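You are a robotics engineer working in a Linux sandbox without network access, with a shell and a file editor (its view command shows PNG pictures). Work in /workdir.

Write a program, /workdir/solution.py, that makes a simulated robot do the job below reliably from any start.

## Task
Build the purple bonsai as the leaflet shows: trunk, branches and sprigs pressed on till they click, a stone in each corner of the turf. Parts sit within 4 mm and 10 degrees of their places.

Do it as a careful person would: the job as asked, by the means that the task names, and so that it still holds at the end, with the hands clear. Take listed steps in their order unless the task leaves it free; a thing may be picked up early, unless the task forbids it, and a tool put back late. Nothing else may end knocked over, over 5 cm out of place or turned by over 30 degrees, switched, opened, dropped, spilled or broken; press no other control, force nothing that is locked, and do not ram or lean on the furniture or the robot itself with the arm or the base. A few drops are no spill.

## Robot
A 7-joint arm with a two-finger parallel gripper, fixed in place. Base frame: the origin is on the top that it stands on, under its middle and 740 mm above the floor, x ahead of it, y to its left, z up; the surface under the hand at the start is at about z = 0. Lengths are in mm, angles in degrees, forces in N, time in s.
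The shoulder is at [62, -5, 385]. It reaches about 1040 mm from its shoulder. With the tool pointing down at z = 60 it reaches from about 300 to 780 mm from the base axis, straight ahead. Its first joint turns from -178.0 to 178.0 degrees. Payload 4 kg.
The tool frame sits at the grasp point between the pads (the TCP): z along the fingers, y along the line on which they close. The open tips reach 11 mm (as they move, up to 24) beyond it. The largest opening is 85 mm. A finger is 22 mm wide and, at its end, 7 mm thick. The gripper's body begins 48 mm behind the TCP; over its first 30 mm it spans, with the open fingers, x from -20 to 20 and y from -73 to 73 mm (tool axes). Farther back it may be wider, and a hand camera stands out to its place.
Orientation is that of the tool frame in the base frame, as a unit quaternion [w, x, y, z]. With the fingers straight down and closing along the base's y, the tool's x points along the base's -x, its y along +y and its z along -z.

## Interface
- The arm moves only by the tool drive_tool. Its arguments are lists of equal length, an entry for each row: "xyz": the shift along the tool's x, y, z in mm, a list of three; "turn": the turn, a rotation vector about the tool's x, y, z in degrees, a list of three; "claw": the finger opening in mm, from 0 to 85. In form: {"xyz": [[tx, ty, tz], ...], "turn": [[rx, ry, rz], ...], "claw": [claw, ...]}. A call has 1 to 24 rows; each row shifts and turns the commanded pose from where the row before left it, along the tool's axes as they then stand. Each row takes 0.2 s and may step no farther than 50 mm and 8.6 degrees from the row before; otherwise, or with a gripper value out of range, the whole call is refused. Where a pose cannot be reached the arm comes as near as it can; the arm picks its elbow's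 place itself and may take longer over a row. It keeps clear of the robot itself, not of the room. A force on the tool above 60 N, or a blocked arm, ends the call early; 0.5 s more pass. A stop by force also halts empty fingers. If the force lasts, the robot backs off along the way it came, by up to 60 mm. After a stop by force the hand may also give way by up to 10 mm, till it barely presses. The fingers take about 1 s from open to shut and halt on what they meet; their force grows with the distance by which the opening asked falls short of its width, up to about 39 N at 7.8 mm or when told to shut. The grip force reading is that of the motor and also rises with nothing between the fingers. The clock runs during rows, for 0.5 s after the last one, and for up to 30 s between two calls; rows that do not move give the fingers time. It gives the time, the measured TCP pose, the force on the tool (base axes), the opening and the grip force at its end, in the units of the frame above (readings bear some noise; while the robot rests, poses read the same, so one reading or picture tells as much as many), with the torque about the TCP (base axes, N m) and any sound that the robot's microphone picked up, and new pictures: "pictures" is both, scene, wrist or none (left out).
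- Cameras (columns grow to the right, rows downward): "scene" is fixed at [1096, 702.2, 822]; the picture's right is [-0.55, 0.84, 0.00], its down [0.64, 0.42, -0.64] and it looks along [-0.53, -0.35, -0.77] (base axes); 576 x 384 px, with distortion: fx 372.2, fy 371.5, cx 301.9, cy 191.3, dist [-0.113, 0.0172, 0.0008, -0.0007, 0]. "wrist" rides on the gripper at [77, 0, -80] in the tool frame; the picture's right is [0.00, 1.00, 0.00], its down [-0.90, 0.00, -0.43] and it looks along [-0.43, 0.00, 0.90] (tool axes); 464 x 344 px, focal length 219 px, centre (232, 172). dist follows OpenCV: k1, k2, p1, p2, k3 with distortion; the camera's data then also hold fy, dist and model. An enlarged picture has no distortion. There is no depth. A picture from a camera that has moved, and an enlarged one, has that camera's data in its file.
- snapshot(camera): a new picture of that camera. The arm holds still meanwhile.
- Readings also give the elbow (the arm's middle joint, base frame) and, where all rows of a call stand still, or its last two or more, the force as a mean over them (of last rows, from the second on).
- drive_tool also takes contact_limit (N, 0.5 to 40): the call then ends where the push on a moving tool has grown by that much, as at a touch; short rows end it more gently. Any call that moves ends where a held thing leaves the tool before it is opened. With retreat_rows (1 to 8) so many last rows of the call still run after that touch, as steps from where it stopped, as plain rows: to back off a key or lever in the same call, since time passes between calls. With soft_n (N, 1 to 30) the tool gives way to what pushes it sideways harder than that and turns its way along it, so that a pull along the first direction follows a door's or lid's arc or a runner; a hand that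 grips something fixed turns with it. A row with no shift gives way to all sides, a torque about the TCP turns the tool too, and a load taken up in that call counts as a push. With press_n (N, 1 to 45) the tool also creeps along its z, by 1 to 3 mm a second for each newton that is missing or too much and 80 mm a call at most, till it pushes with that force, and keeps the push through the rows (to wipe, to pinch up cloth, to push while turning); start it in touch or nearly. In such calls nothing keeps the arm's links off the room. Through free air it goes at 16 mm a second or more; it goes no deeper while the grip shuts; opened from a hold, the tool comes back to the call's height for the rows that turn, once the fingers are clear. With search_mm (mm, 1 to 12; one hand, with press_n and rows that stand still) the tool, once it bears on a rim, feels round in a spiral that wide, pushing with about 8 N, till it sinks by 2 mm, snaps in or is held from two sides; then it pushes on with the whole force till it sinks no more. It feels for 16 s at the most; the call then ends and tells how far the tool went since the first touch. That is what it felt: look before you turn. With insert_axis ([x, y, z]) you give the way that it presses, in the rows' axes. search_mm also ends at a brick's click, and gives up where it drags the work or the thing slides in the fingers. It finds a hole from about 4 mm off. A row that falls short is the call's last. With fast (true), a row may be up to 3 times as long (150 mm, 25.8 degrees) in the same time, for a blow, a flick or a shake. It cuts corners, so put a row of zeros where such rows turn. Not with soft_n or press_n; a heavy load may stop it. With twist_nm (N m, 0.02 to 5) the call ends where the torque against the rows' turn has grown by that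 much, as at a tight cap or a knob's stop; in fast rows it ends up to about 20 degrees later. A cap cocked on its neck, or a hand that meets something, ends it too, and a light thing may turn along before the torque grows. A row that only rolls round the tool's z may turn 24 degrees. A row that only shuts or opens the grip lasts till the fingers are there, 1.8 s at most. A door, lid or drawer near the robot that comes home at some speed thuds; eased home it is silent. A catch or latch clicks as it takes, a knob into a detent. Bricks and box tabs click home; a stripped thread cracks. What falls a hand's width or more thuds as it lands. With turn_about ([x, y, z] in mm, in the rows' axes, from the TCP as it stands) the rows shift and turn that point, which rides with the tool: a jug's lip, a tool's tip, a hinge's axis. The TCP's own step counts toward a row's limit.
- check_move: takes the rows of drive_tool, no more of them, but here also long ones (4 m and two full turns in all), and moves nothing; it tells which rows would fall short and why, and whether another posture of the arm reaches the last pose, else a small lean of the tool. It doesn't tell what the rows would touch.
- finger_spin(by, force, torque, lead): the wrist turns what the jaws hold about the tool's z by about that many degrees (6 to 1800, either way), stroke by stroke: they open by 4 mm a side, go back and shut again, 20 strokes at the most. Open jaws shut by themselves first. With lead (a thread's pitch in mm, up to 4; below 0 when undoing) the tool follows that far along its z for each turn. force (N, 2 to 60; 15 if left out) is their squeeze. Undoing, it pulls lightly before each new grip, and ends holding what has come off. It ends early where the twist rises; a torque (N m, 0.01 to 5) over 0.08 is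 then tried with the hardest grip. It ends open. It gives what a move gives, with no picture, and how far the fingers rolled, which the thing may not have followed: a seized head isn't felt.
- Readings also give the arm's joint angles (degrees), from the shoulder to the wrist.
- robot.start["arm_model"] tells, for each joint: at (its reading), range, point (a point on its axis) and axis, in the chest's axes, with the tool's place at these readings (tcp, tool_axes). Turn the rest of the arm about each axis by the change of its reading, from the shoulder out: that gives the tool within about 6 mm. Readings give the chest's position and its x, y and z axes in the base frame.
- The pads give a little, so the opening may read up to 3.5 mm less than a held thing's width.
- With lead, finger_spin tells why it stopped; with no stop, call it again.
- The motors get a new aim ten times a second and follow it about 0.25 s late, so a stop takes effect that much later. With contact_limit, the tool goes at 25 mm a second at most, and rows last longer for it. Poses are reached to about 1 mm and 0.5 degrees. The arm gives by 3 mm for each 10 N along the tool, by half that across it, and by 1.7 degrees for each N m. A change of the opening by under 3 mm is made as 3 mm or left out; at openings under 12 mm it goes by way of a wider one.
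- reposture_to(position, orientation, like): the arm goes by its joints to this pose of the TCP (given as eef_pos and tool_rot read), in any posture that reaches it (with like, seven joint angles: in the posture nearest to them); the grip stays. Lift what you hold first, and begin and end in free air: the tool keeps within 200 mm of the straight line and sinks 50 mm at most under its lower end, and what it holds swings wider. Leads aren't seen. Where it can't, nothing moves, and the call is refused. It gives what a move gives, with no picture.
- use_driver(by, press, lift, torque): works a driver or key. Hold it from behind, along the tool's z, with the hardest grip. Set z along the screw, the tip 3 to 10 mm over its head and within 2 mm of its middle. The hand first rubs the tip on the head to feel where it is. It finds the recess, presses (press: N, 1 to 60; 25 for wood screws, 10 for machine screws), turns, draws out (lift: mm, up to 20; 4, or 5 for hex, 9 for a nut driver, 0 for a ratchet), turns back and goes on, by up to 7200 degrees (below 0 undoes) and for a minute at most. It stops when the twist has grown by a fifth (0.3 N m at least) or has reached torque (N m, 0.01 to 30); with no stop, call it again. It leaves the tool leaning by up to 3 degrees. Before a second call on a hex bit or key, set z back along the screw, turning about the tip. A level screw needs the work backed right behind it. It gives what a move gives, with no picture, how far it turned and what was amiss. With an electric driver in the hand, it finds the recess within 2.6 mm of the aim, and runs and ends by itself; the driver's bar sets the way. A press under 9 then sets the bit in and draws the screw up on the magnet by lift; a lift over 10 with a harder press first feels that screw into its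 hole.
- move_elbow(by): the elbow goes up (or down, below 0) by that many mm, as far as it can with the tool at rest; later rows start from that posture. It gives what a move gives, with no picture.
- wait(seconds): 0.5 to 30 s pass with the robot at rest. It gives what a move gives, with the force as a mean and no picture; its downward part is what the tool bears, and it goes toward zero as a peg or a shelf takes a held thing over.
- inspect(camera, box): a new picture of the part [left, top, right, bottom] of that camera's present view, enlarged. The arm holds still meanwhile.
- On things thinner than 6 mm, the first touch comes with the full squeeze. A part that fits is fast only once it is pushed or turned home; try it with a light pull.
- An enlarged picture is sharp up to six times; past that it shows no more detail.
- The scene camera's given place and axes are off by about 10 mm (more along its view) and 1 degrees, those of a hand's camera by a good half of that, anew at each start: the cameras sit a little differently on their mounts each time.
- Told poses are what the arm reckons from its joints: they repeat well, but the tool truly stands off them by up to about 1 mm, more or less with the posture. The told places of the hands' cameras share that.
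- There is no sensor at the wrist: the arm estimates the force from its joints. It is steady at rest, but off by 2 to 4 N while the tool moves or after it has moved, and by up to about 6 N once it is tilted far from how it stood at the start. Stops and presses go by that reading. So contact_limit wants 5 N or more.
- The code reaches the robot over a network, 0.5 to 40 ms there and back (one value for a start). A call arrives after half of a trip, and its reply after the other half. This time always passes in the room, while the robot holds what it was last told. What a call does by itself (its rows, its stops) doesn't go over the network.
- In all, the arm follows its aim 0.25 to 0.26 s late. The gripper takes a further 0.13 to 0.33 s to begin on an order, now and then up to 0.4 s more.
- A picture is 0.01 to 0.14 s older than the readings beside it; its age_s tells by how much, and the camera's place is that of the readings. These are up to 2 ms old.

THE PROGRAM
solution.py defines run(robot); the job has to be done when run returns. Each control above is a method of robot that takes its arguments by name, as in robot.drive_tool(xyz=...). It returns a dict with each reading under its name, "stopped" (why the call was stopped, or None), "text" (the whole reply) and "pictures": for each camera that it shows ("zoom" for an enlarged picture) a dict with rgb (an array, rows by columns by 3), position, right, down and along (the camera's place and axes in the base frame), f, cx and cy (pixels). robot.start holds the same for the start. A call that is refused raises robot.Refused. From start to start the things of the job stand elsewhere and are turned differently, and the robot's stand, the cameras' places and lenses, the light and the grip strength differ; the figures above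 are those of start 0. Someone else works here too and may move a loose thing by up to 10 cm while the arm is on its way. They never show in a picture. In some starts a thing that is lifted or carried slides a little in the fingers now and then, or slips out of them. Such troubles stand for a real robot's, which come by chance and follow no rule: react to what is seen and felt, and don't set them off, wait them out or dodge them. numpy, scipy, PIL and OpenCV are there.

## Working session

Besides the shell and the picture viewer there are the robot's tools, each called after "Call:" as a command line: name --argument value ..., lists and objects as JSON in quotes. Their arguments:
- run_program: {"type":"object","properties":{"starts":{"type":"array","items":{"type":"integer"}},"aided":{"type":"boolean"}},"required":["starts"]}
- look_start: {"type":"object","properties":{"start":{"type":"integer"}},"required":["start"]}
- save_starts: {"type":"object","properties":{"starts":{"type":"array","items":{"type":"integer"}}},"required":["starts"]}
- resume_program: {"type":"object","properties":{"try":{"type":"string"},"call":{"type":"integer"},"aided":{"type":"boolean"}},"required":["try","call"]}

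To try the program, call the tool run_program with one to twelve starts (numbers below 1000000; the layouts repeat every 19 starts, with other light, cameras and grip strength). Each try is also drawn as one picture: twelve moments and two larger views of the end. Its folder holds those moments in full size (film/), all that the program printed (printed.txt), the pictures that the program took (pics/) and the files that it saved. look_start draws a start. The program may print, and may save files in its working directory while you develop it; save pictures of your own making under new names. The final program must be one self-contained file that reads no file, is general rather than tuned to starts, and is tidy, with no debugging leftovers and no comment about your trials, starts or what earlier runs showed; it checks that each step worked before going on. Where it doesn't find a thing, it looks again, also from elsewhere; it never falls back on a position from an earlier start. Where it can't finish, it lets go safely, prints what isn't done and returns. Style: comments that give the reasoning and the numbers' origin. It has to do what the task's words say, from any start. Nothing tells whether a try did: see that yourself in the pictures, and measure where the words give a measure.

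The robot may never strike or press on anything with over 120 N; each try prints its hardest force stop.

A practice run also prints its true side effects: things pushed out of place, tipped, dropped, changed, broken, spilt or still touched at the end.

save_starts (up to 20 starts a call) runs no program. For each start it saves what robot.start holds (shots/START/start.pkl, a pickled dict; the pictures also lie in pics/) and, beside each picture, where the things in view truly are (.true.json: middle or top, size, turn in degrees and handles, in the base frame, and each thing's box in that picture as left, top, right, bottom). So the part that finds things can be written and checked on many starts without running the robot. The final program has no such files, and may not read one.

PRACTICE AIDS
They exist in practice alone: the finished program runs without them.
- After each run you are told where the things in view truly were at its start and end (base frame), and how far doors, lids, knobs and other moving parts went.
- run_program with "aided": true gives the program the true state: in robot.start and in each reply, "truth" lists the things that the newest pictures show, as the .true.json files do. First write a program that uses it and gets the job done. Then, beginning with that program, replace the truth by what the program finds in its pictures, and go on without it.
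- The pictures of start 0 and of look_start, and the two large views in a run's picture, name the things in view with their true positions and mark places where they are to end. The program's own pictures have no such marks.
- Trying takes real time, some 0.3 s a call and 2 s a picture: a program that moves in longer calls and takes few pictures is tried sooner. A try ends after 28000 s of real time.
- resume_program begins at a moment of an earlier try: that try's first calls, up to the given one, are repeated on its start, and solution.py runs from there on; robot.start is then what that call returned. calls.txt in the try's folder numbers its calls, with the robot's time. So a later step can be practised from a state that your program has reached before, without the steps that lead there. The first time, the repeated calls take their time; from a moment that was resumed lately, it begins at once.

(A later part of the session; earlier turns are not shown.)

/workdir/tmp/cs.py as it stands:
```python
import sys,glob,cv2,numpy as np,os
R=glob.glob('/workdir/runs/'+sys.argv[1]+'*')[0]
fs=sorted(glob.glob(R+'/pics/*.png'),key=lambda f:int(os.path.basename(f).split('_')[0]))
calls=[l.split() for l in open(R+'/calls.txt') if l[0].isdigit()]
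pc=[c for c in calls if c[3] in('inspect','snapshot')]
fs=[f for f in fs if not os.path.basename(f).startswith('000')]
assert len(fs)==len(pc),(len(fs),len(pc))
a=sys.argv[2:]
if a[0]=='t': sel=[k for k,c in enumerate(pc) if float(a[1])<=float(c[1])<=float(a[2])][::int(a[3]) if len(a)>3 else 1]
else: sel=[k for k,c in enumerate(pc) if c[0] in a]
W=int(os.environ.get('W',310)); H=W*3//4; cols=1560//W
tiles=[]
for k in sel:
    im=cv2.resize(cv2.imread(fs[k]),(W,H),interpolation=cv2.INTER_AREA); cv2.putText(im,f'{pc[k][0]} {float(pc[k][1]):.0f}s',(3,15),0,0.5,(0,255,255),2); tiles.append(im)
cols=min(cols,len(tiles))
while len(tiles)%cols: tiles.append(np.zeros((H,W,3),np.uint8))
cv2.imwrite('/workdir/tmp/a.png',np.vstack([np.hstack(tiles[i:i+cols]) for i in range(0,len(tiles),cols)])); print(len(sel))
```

Call:
run_program --starts '[117,118,119]'

```text
start 117: the program ran to its end; ended at 1047 s after 631 calls; force stops 0; side effects: none; picture: runs/053_start117/film.png
truly, at the start (base frame, mm): tree planter middle [577.0, -220.0, 41.0], turned -136.0 degrees; marble stone middle [711.0, -97.0, 10.0], turned -149.0 degrees; marble stone middle [551.0, 100.0, 10.0], turned -6.0 degrees; marble stone middle [452.0, -315.0, 10.0], turned -19.0 degrees; marble stone middle [598.0, 7.0, 10.0], turned 60.0 degrees; wrapped trunk middle [775.0, -617.0, 35.0], turned 126.0 degrees; long branch middle [775.0, -424.0, 50.0], turned 143.0 degrees; short branch middle [837.0, -295.0, 33.0], turned -117.0 degrees; forked branch middle [690.0, -310.0, 23.0], turned -43.0 degrees; round sprig middle [648.0, -55.0, 21.0], turned 153.0 degrees; round sprig middle [509.0, -55.0, 21.0], turned -149.0 degrees; round sprig middle [361.0, -124.0, 21.0],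 turned 123.0 degrees; round sprig middle [426.0, 79.0, 35.0], turned -157.0 degrees; round sprig middle [494.0, 49.0, 35.0], turned -96.0 degrees; round sprig middle [304.0, 219.0, 21.0], turned 7.0 degrees; round sprig middle [439.0, -145.0, 21.0], turned -25.0 degrees
truly, at the end (base frame, mm): tree planter middle [577.0, -220.0, 41.0], turned -136.0 degrees; marble stone middle [605.0, -147.0, 66.0], turned -134.0 degrees; marble stone middle [653.0, -194.0, 66.0], turned -136.0 degrees; marble stone middle [548.0, -298.0, 66.0], turned -130.0 degrees; marble stone middle [500.0, -249.0, 66.0], turned -137.0 degrees; wrapped trunk middle [884.0, -691.0, 25.0], turned -152.0 degrees; long branch middle [775.0, -424.0, 50.0], turned 143.0 degrees; short branch middle [837.0, -295.0, 33.0], turned -117.0 degrees; forked branch middle [690.0, -310.0, 23.0], turned -43.0 degrees; round sprig middle [648.0, -55.0, 21.0], turned 153.0 degrees; round sprig middle [509.0, -55.0, 21.0], turned -149.0 degrees; round sprig middle [361.0, -124.0, 21.0], turned 123.0 degrees; round sprig middle [426.0, 79.0, 35.0], turned -157.0 degrees; round sprig middle [494.0, 49.0, 35.0], turned -96.0 degrees; round sprig middle [304.0, 219.0, 21.0], turned 7.0 degrees; round sprig middle [439.0, -145.0, 21.0], turned -25.0 degrees
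Not done: trunk, long branch, short branch, forked branch, sprig 1 on the forked branch, sprig 2 on the forked branch, sprig 3 on the forked branch, sprig 1 on the trunk, sprig 1 on the long branch, sprig 2 on the long branch, sprig 3 on the long branch, sprig 1 on the short branch, sprig 2 on the short branch, sprig 3 on the short branch

start 118: the program ran to its end; ended at 1911 s after 1173 calls; force stops 0; side effects: none; picture: runs/053_start118/film.png
truly, at the start (base frame, mm): tree planter middle [520.0, 240.0, 41.0], turned 180.0 degrees; marble stone middle [659.0, 390.0, 10.0], turned -128.0 degrees; marble stone middle [531.0, 350.0, 10.0], turned -101.0 degrees; marble stone middle [576.0, 97.0, 10.0], turned -64.0 degrees; marble stone middle [448.0, 359.0, 10.0], turned -104.0 degrees; wrapped trunk middle [902.0, 431.0, 41.0], turned -173.0 degrees; long branch middle [857.0, 260.0, 50.0], turned 171.0 degrees; short branch middle [751.0, 315.0, 40.0], turned -98.0 degrees; forked branch middle [747.0, 168.0, 33.0], turned -31.0 degrees; round sprig middle [599.0, 459.0, 21.0], turned -85.0 degrees; round sprig middle [84.0, 305.0, 21.0], turned 18.0 degrees; round sprig middle [353.0, 306.0, 21.0], turned -48.0 degrees; round sprig middle [192.0, 316.0, 35.0], turned 137.0 degrees; round sprig middle [197.0, 182.0, 35.0], turned -79.0 degrees; round sprig middle [432.0, 460.0, 21.0], turned 137.0 degrees; round sprig middle [273.0, 206.0, 35.0], turned -165.0 degrees
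truly, at the end (base frame, mm): tree planter middle [520.0, 240.0, 41.0], turned -180.0 degrees; marble stone middle [447.0, 206.0, 66.0], turned 178.0 degrees; marble stone middle [595.0, 274.0, 66.0], turned 176.0 degrees; marble stone middle [447.0, 273.0, 66.0], turned 179.0 degrees; marble stone middle [595.0, 206.0, 66.0], turned 177.0 degrees; wrapped trunk middle [529.0, 223.0, 153.0], turned -180.0 degrees; long branch middle [618.0, 240.0, 163.0], turned -180.0 degrees; short branch middle [449.0, 240.0, 182.0], turned -180.0 degrees; forked branch middle [533.0, 164.0, 203.0], turned -180.0 degrees; round sprig middle [534.0, 126.0, 240.0], turned -140.0 degrees; round sprig middle [530.0, 252.0, 260.0], turned 22.0 degrees; round sprig middle [446.0, 206.0, 237.0], turned -11.0 degrees; round sprig middle [564.0, 172.0, 255.0], turned -157.0 degrees; round sprig middle [404.0, 239.0, 218.0], turned 21.0 degrees; round sprig middle [623.0, 206.0, 219.0], turned -147.0 degrees; round sprig middle [448.0, 274.0, 231.0], turned 143.0 degrees
The bonsai is built.

start 119: the program ran to its end; ended at 2994 s after 1784 calls; force stops 0; side effects: none; picture: runs/053_start119/film.png
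truly, at the start (base frame, mm): tree planter middle [536.0, -228.0, 41.0], turned 119.0 degrees; marble stone middle [731.0, -210.0, 10.0], turned 103.0 degrees; marble stone middle [351.0, -240.0, 10.0], turned 115.0 degrees; marble stone middle [565.0, -43.0, 10.0], turned -154.0 degrees; marble stone middle [690.0, -164.0, 10.0], turned -90.0 degrees; wrapped trunk middle [822.0, -583.0, 35.0], turned -73.0 degrees; long branch middle [800.0, -441.0, 50.0], turned 121.0 degrees; short branch middle [940.0, -411.0, 33.0], turned -171.0 degrees; forked branch middle [636.0, -541.0, 20.0], turned 52.0 degrees; round sprig middle [524.0, 137.0, 21.0], turned 39.0 degrees; round sprig middle [384.0, 253.0, 21.0], turned -156.0 degrees; round sprig middle [396.0, 127.0, 35.0], turned 97.0 degrees; round sprig middle [633.0, 30.0, 21.0], turned -23.0 degrees; round sprig middle [442.0, -109.0, 21.0], turned -26.0 degrees; round sprig middle [515.0, 5.0, 21.0], turned 81.0 degrees; round sprig middle [686.0, -38.0, 21.0], turned 79.0 degrees
truly, at the end (base frame, mm): tree planter middle [512.0, -175.0, 41.0], turned 124.0 degrees; marble stone middle [524.0, -254.0, 66.0], turned 96.0 degrees; marble stone middle [435.0, -131.0, 66.0], turned 84.0 degrees; marble stone middle [461.0, -101.0, 67.0], turned -95.0 degrees; marble stone middle [581.0, -217.0, 66.0], turned 104.0 degrees; wrapped trunk middle [503.0, -192.0, 153.0], turned 123.0 degrees; long branch middle [567.0, -256.0, 163.0], turned 124.0 degrees; short branch middle [473.0, -115.0, 182.0], turned 124.0 degrees; forked branch middle [456.0, -227.0, 203.0], turned 122.0 degrees; round sprig middle [424.0, -247.0, 240.0], turned -18.0 degrees; round sprig middle [595.0, -300.0, 201.0], turned 121.0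 degrees; round sprig middle [479.0, -249.0, 255.0], turned 1.0 degrees; round sprig middle [443.0, -199.0, 259.0], turned 19.0 degrees; round sprig middle [600.0, -245.0, 213.0], turned -20.0 degrees; round sprig middle [448.0, -78.0, 218.0], turned 21.0 degrees; round sprig middle [501.0, -96.0, 231.0], turned -15.0 degrees
Stopped: the stone is out of reach
Not done: stone 1, stone 2, stone 3, stone 4, sprig 2 on the short branch
```

```bash
cd /workdir; W=260 python tmp/cs.py 053_start117 t 370 640; cp tmp/a.png tmp/b.png; python - <<'EOF'
import numpy as np
a=np.array([[float(x) for x in l.split()] for l in open('/workdir/tmp/t64.txt') if l[0]!='#'])
print(len(a),'found',a[:,2].mean().round(2),'old len/off/tree',a[:,3:6].sum(0),'new',a[:,6:9].sum(0),'cpu',a[:,9:].mean(0))
for name,s in (('black',a[:,1]<8),('sprig',a[:,1]>=8)): print(name,s.sum(),a[s,3:6].sum(0),a[s,6:9].sum(0))
EOF
```

```text
33
190 found 0.89 old len/off/tree [13634.     506.42  5449.  ] new [15226.     313.18  6122.  ] cpu [1.79473684 2.56736842]
black 76 [4823.    76.4 1987. ] [5205.     51.54 2195.  ]
sprig 114 [8811.    430.02 3462.  ] [10021.     261.64  3927.  ]
```

View /workdir/tmp/b.png

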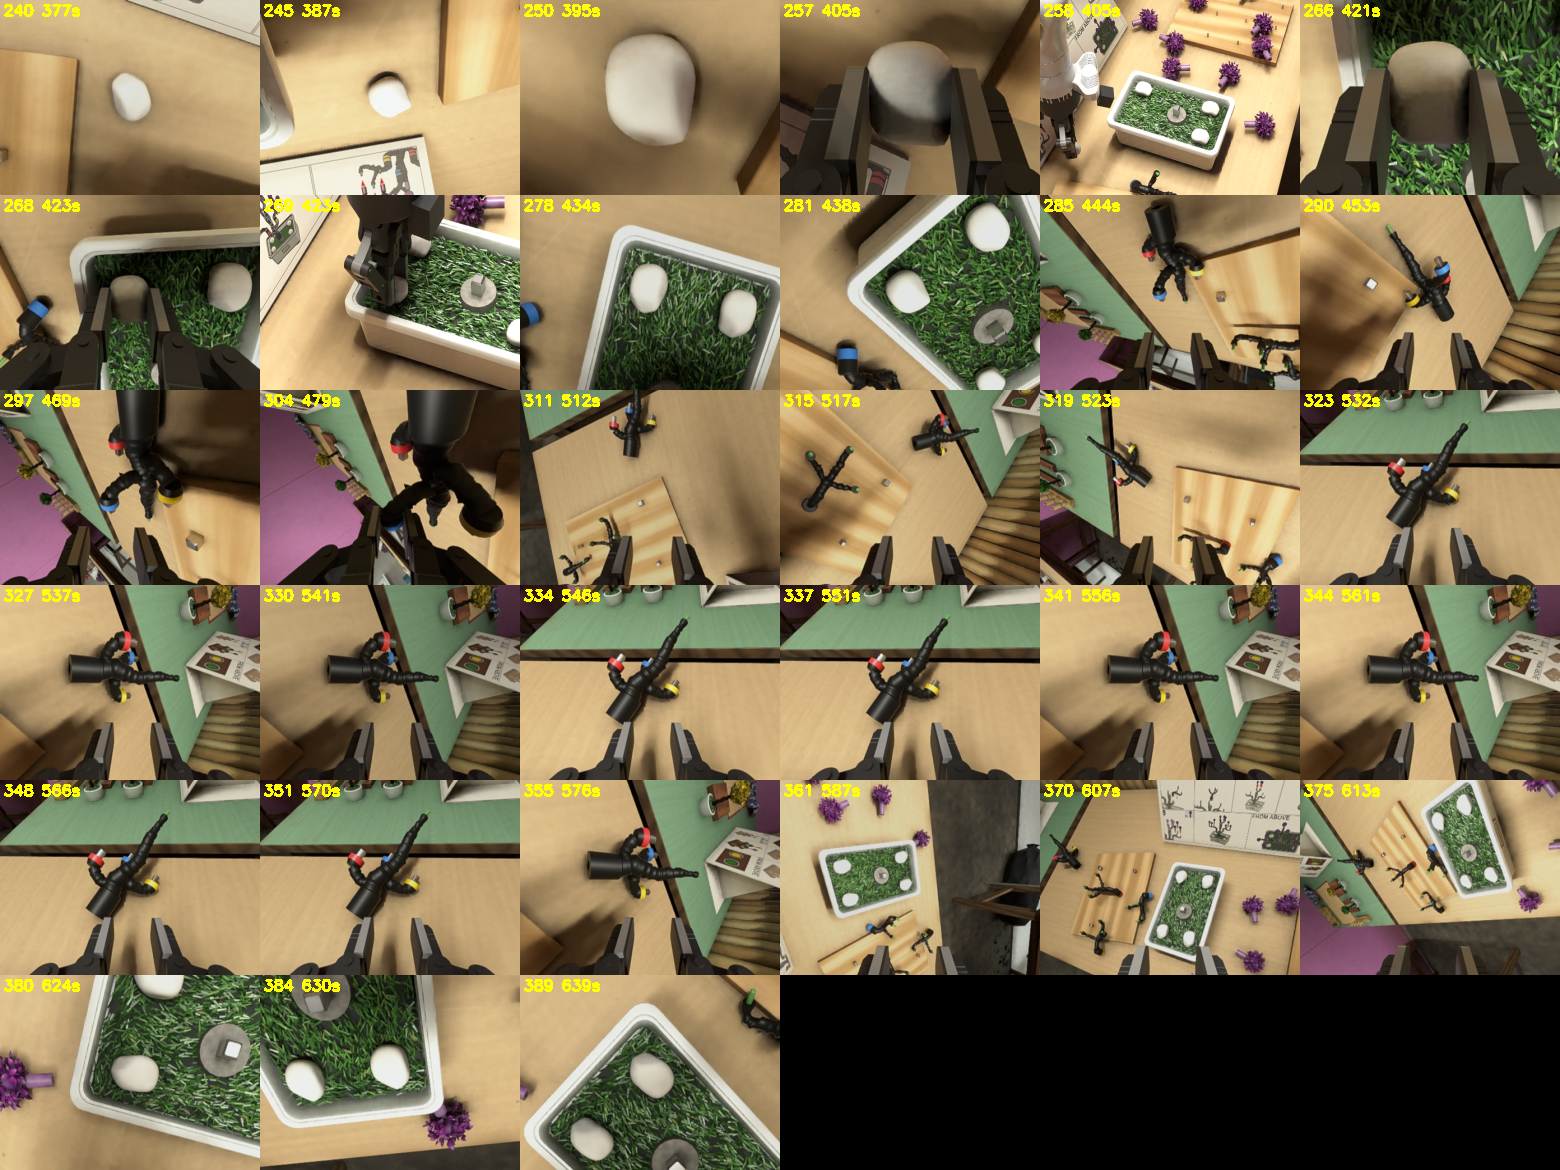

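```bash
cd /workdir && sed -n 290,311p runs/053_start117/calls.txt | tr '\n' ';'; echo; W=520 python tmp/cs.py 053_start117 297 304 311; cp tmp/a.png tmp/b.png; cat tmp/cs2.py | head -20
```

```text
290 452.7 s inspect;291 457.6 s drive_tool;292 459.5 s reposture_to;293 462.4 s reposture_to;294 465.2 s reposture_to;295 468.1 s reposture_to;296 469.1 s wait;297 469.1 s inspect;298 470.6 s drive_tool;299 472.9 s drive_tool;300 474.4 s drive_tool;301 475.4 s wait;302 477.8 s drive_tool;303 478.8 s wait;304 478.8 s inspect;305 504.8 s reposture_to;306 505.8 s wait;307 507.1 s drive_tool;308 509.1 s reposture_to;309 510.9 s reposture_to;310 511.9 s wait;311 512.0 s inspect;
3
import sys,glob,cv2,numpy as np,os,json
R=glob.glob('/workdir/runs/'+sys.argv[1]+'*')[0]
fs=sorted(glob.glob(R+'/pics/*.png'),key=lambda f:int(os.path.basename(f).split('_')[0]))
calls=[l.split() for l in open(R+'/calls.txt') if l[0].isdigit()]
pc=[c for c in calls if c[3] in('inspect','snapshot')]
fs=[f for f in fs if not os.path.basename(f).startswith('000')]
J=[json.load(open(f[:-3]+'json')) for f in fs]
sc=json.load(open(R+'/pics/000_scene.json'))
key=[k for k in sc if 'pos' in k][0]
sel=[k for k,c in enumerate(pc) if float(sys.argv[2])<=float(c[1])<=float(sys.argv[3]) and np.allclose(J[k][key],sc[key],atol=1)]
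sel=sel[::int(sys.argv[4])]
W=int(os.environ.get('W',256)); H=W*2//3; cols=1560//W; tiles=[]
for k in sel:
    im=cv2.resize(cv2.imread(fs[k]),(W,H),interpolation=cv2.INTER_AREA); cv2.putText(im,f'{pc[k][0]} {float(pc[k][1]):.0f}s',(3,15),0,0.5,(0,255,255),2); tiles.append(im)
while len(tiles)%cols: tiles.append(np.zeros((H,W,3),np.uint8))
cv2.imwrite('/workdir/tmp/a.png',np.vstack([np.hstack(tiles[i:i+cols]) for i in range(0,len(tiles),cols)])); print(len(sel))
```

View /workdir/tmp/b.png

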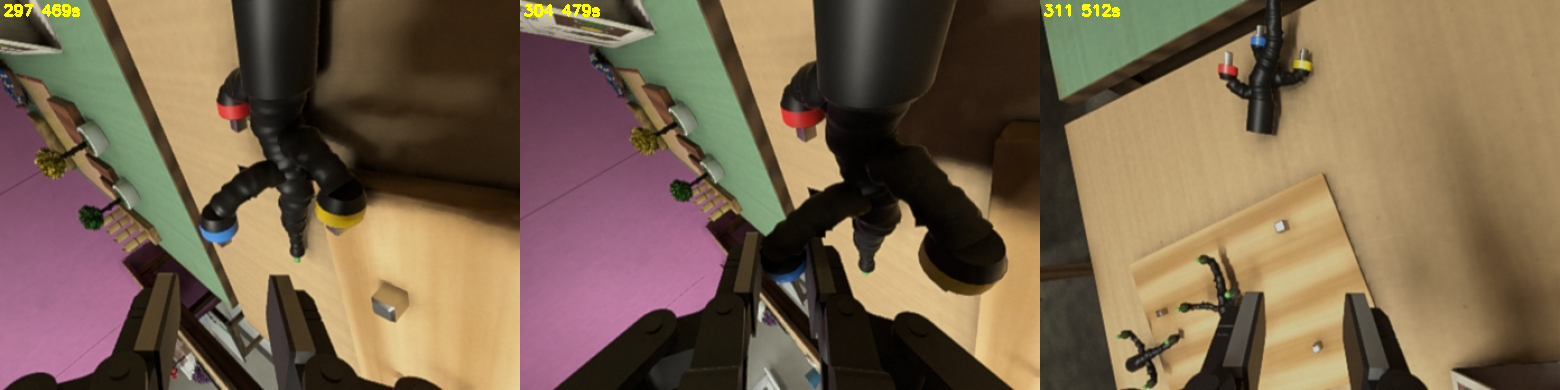

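```bash
cd /workdir && python tmp/cs2.py 053_start119 400 2700 2
```

```text
19
```

View /workdir/tmp/a.png

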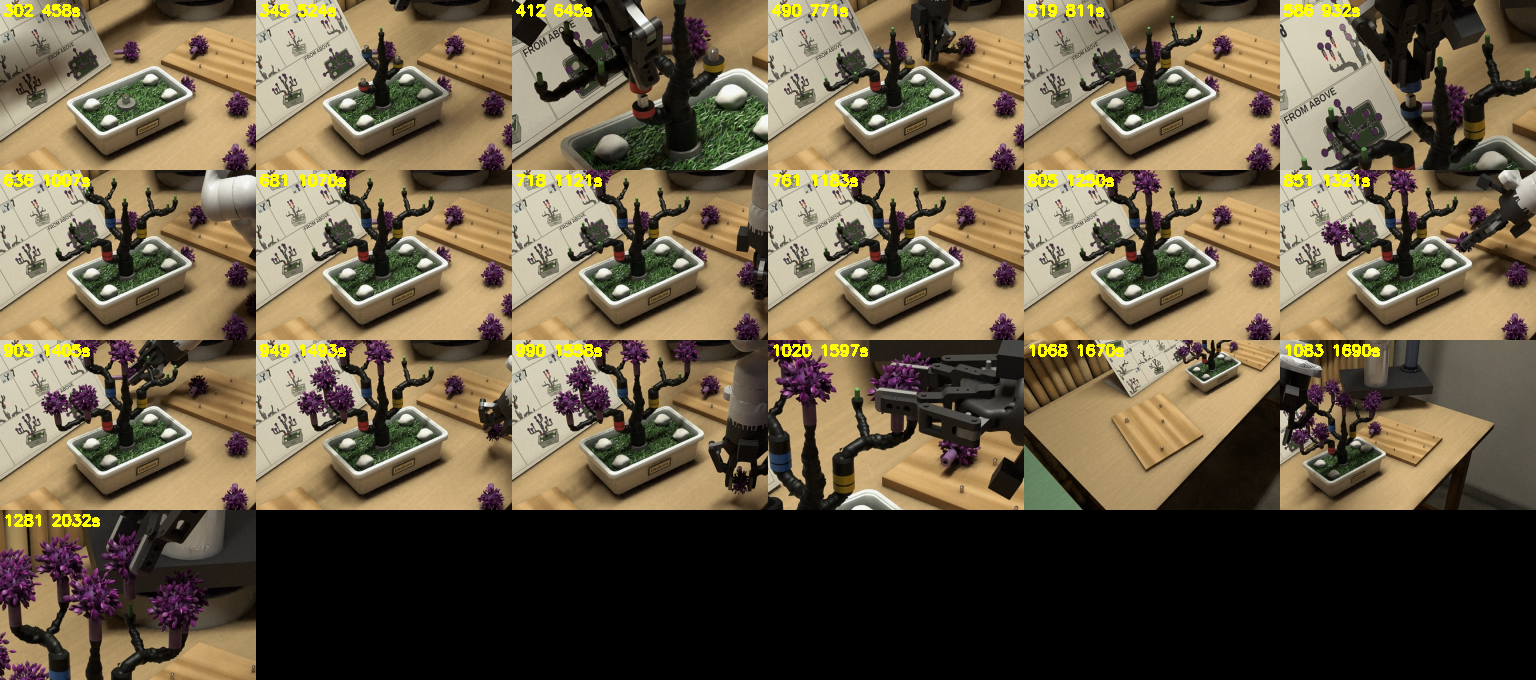

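```bash
cd /workdir && sed -n 1010,1060p runs/053_start119/calls.txt | tr '\n' ';'; echo; W=390 python tmp/cs.py 053_start119 t 1570 1665
```

```text
1010 1586.1 s drive_tool;1011 1587.4 s drive_tool;1012 1588.4 s wait;1013 1589.6 s drive_tool;1014 1590.5 s drive_tool;1015 1592.8 s drive_tool;1016 1594.1 s drive_tool;1017 1595.4 s drive_tool;1018 1596.5 s wait;1019 1596.5 s inspect;1020 1596.6 s inspect;1021 1598.0 s drive_tool;1022 1599.3 s drive_tool;1023 1600.6 s drive_tool;1024 1602.0 s drive_tool;1025 1602.9 s drive_tool;1026 1604.4 s drive_tool;1027 1606.3 s drive_tool;1028 1608.0 s drive_tool;1029 1609.0 s wait;1030 1610.0 s drive_tool;1031 1612.4 s reposture_to;1032 1616.0 s reposture_to;1033 1618.8 s reposture_to;1034 1621.6 s reposture_to;1035 1625.2 s drive_tool;1036 1626.2 s wait;1037 1627.5 s drive_tool;1038 1628.4 s reposture_to;1039 1631.0 s reposture_to;1040 1632.0 s wait;1041 1632.1 s inspect;1042 1634.9 s reposture_to;1043 1637.7 s reposture_to;1044 1640.4 s reposture_to;1045 1641.4 s wait;1046 1641.5 s inspect;1047 1643.2 s reposture_to;1048 1644.9 s reposture_to;1049 1646.6 s reposture_to;1050 1647.6 s wait;1051 1647.6 s inspect;1052 1651.6 s reposture_to;1053 1653.6 s reposture_to;1054 1655.6 s reposture_to;1055 1656.7 s wait;1056 1656.7 s inspect;1057 1659.0 s reposture_to;1058 1661.3 s reposture_to;1059 1663.5 s reposture_to;1060 1664.5 s wait;
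7
```

View /workdir/tmp/a.png

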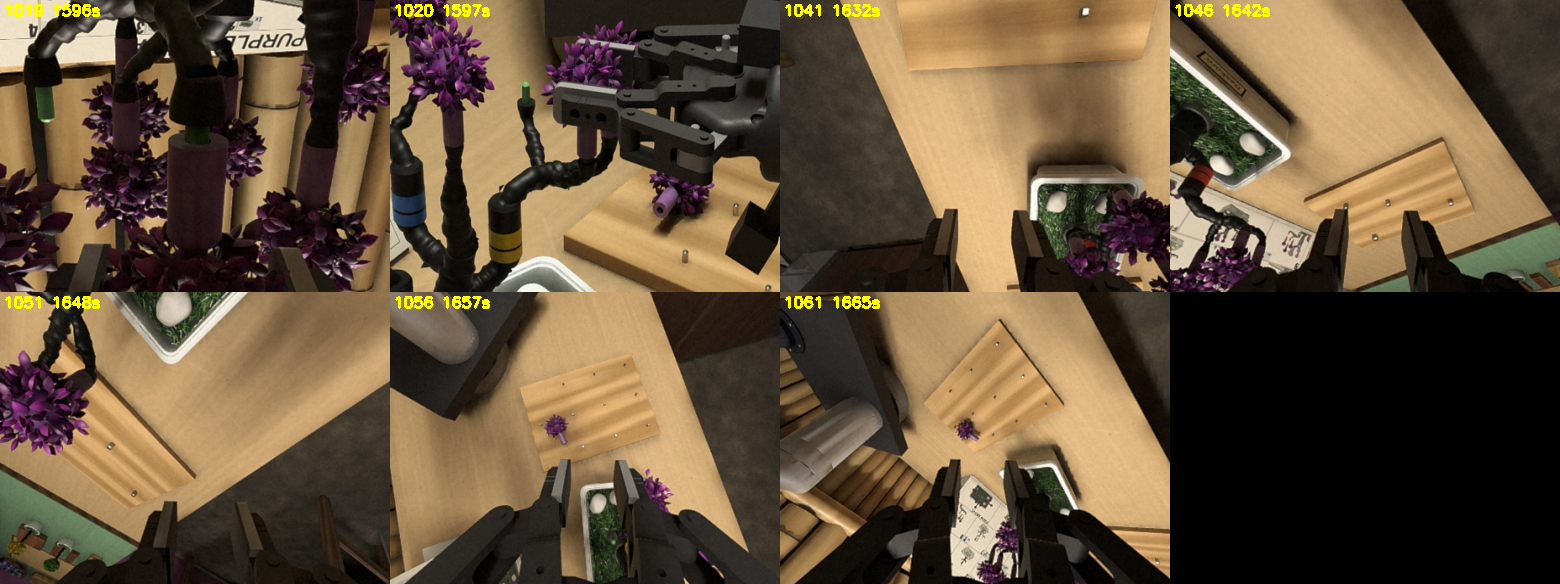

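```bash
cd /workdir && wc -l src/* && cmp solution.py exp/final_049.py && echo same
```

```text
   106 src/00_head.py
    25 src/05_dev.py
    93 src/10_kin.py
   399 src/20_vision.py
    68 src/30_hand.py
    52 src/39_limbs.py
   288 src/40_parts.py
   218 src/50_plan.py
   164 src/60_arm.py
   105 src/70_find.py
   307 src/72_find_parts.py
   315 src/80_bench.py
   382 src/85_hold.py
   376 src/90_job.py
  2898 total
same
```

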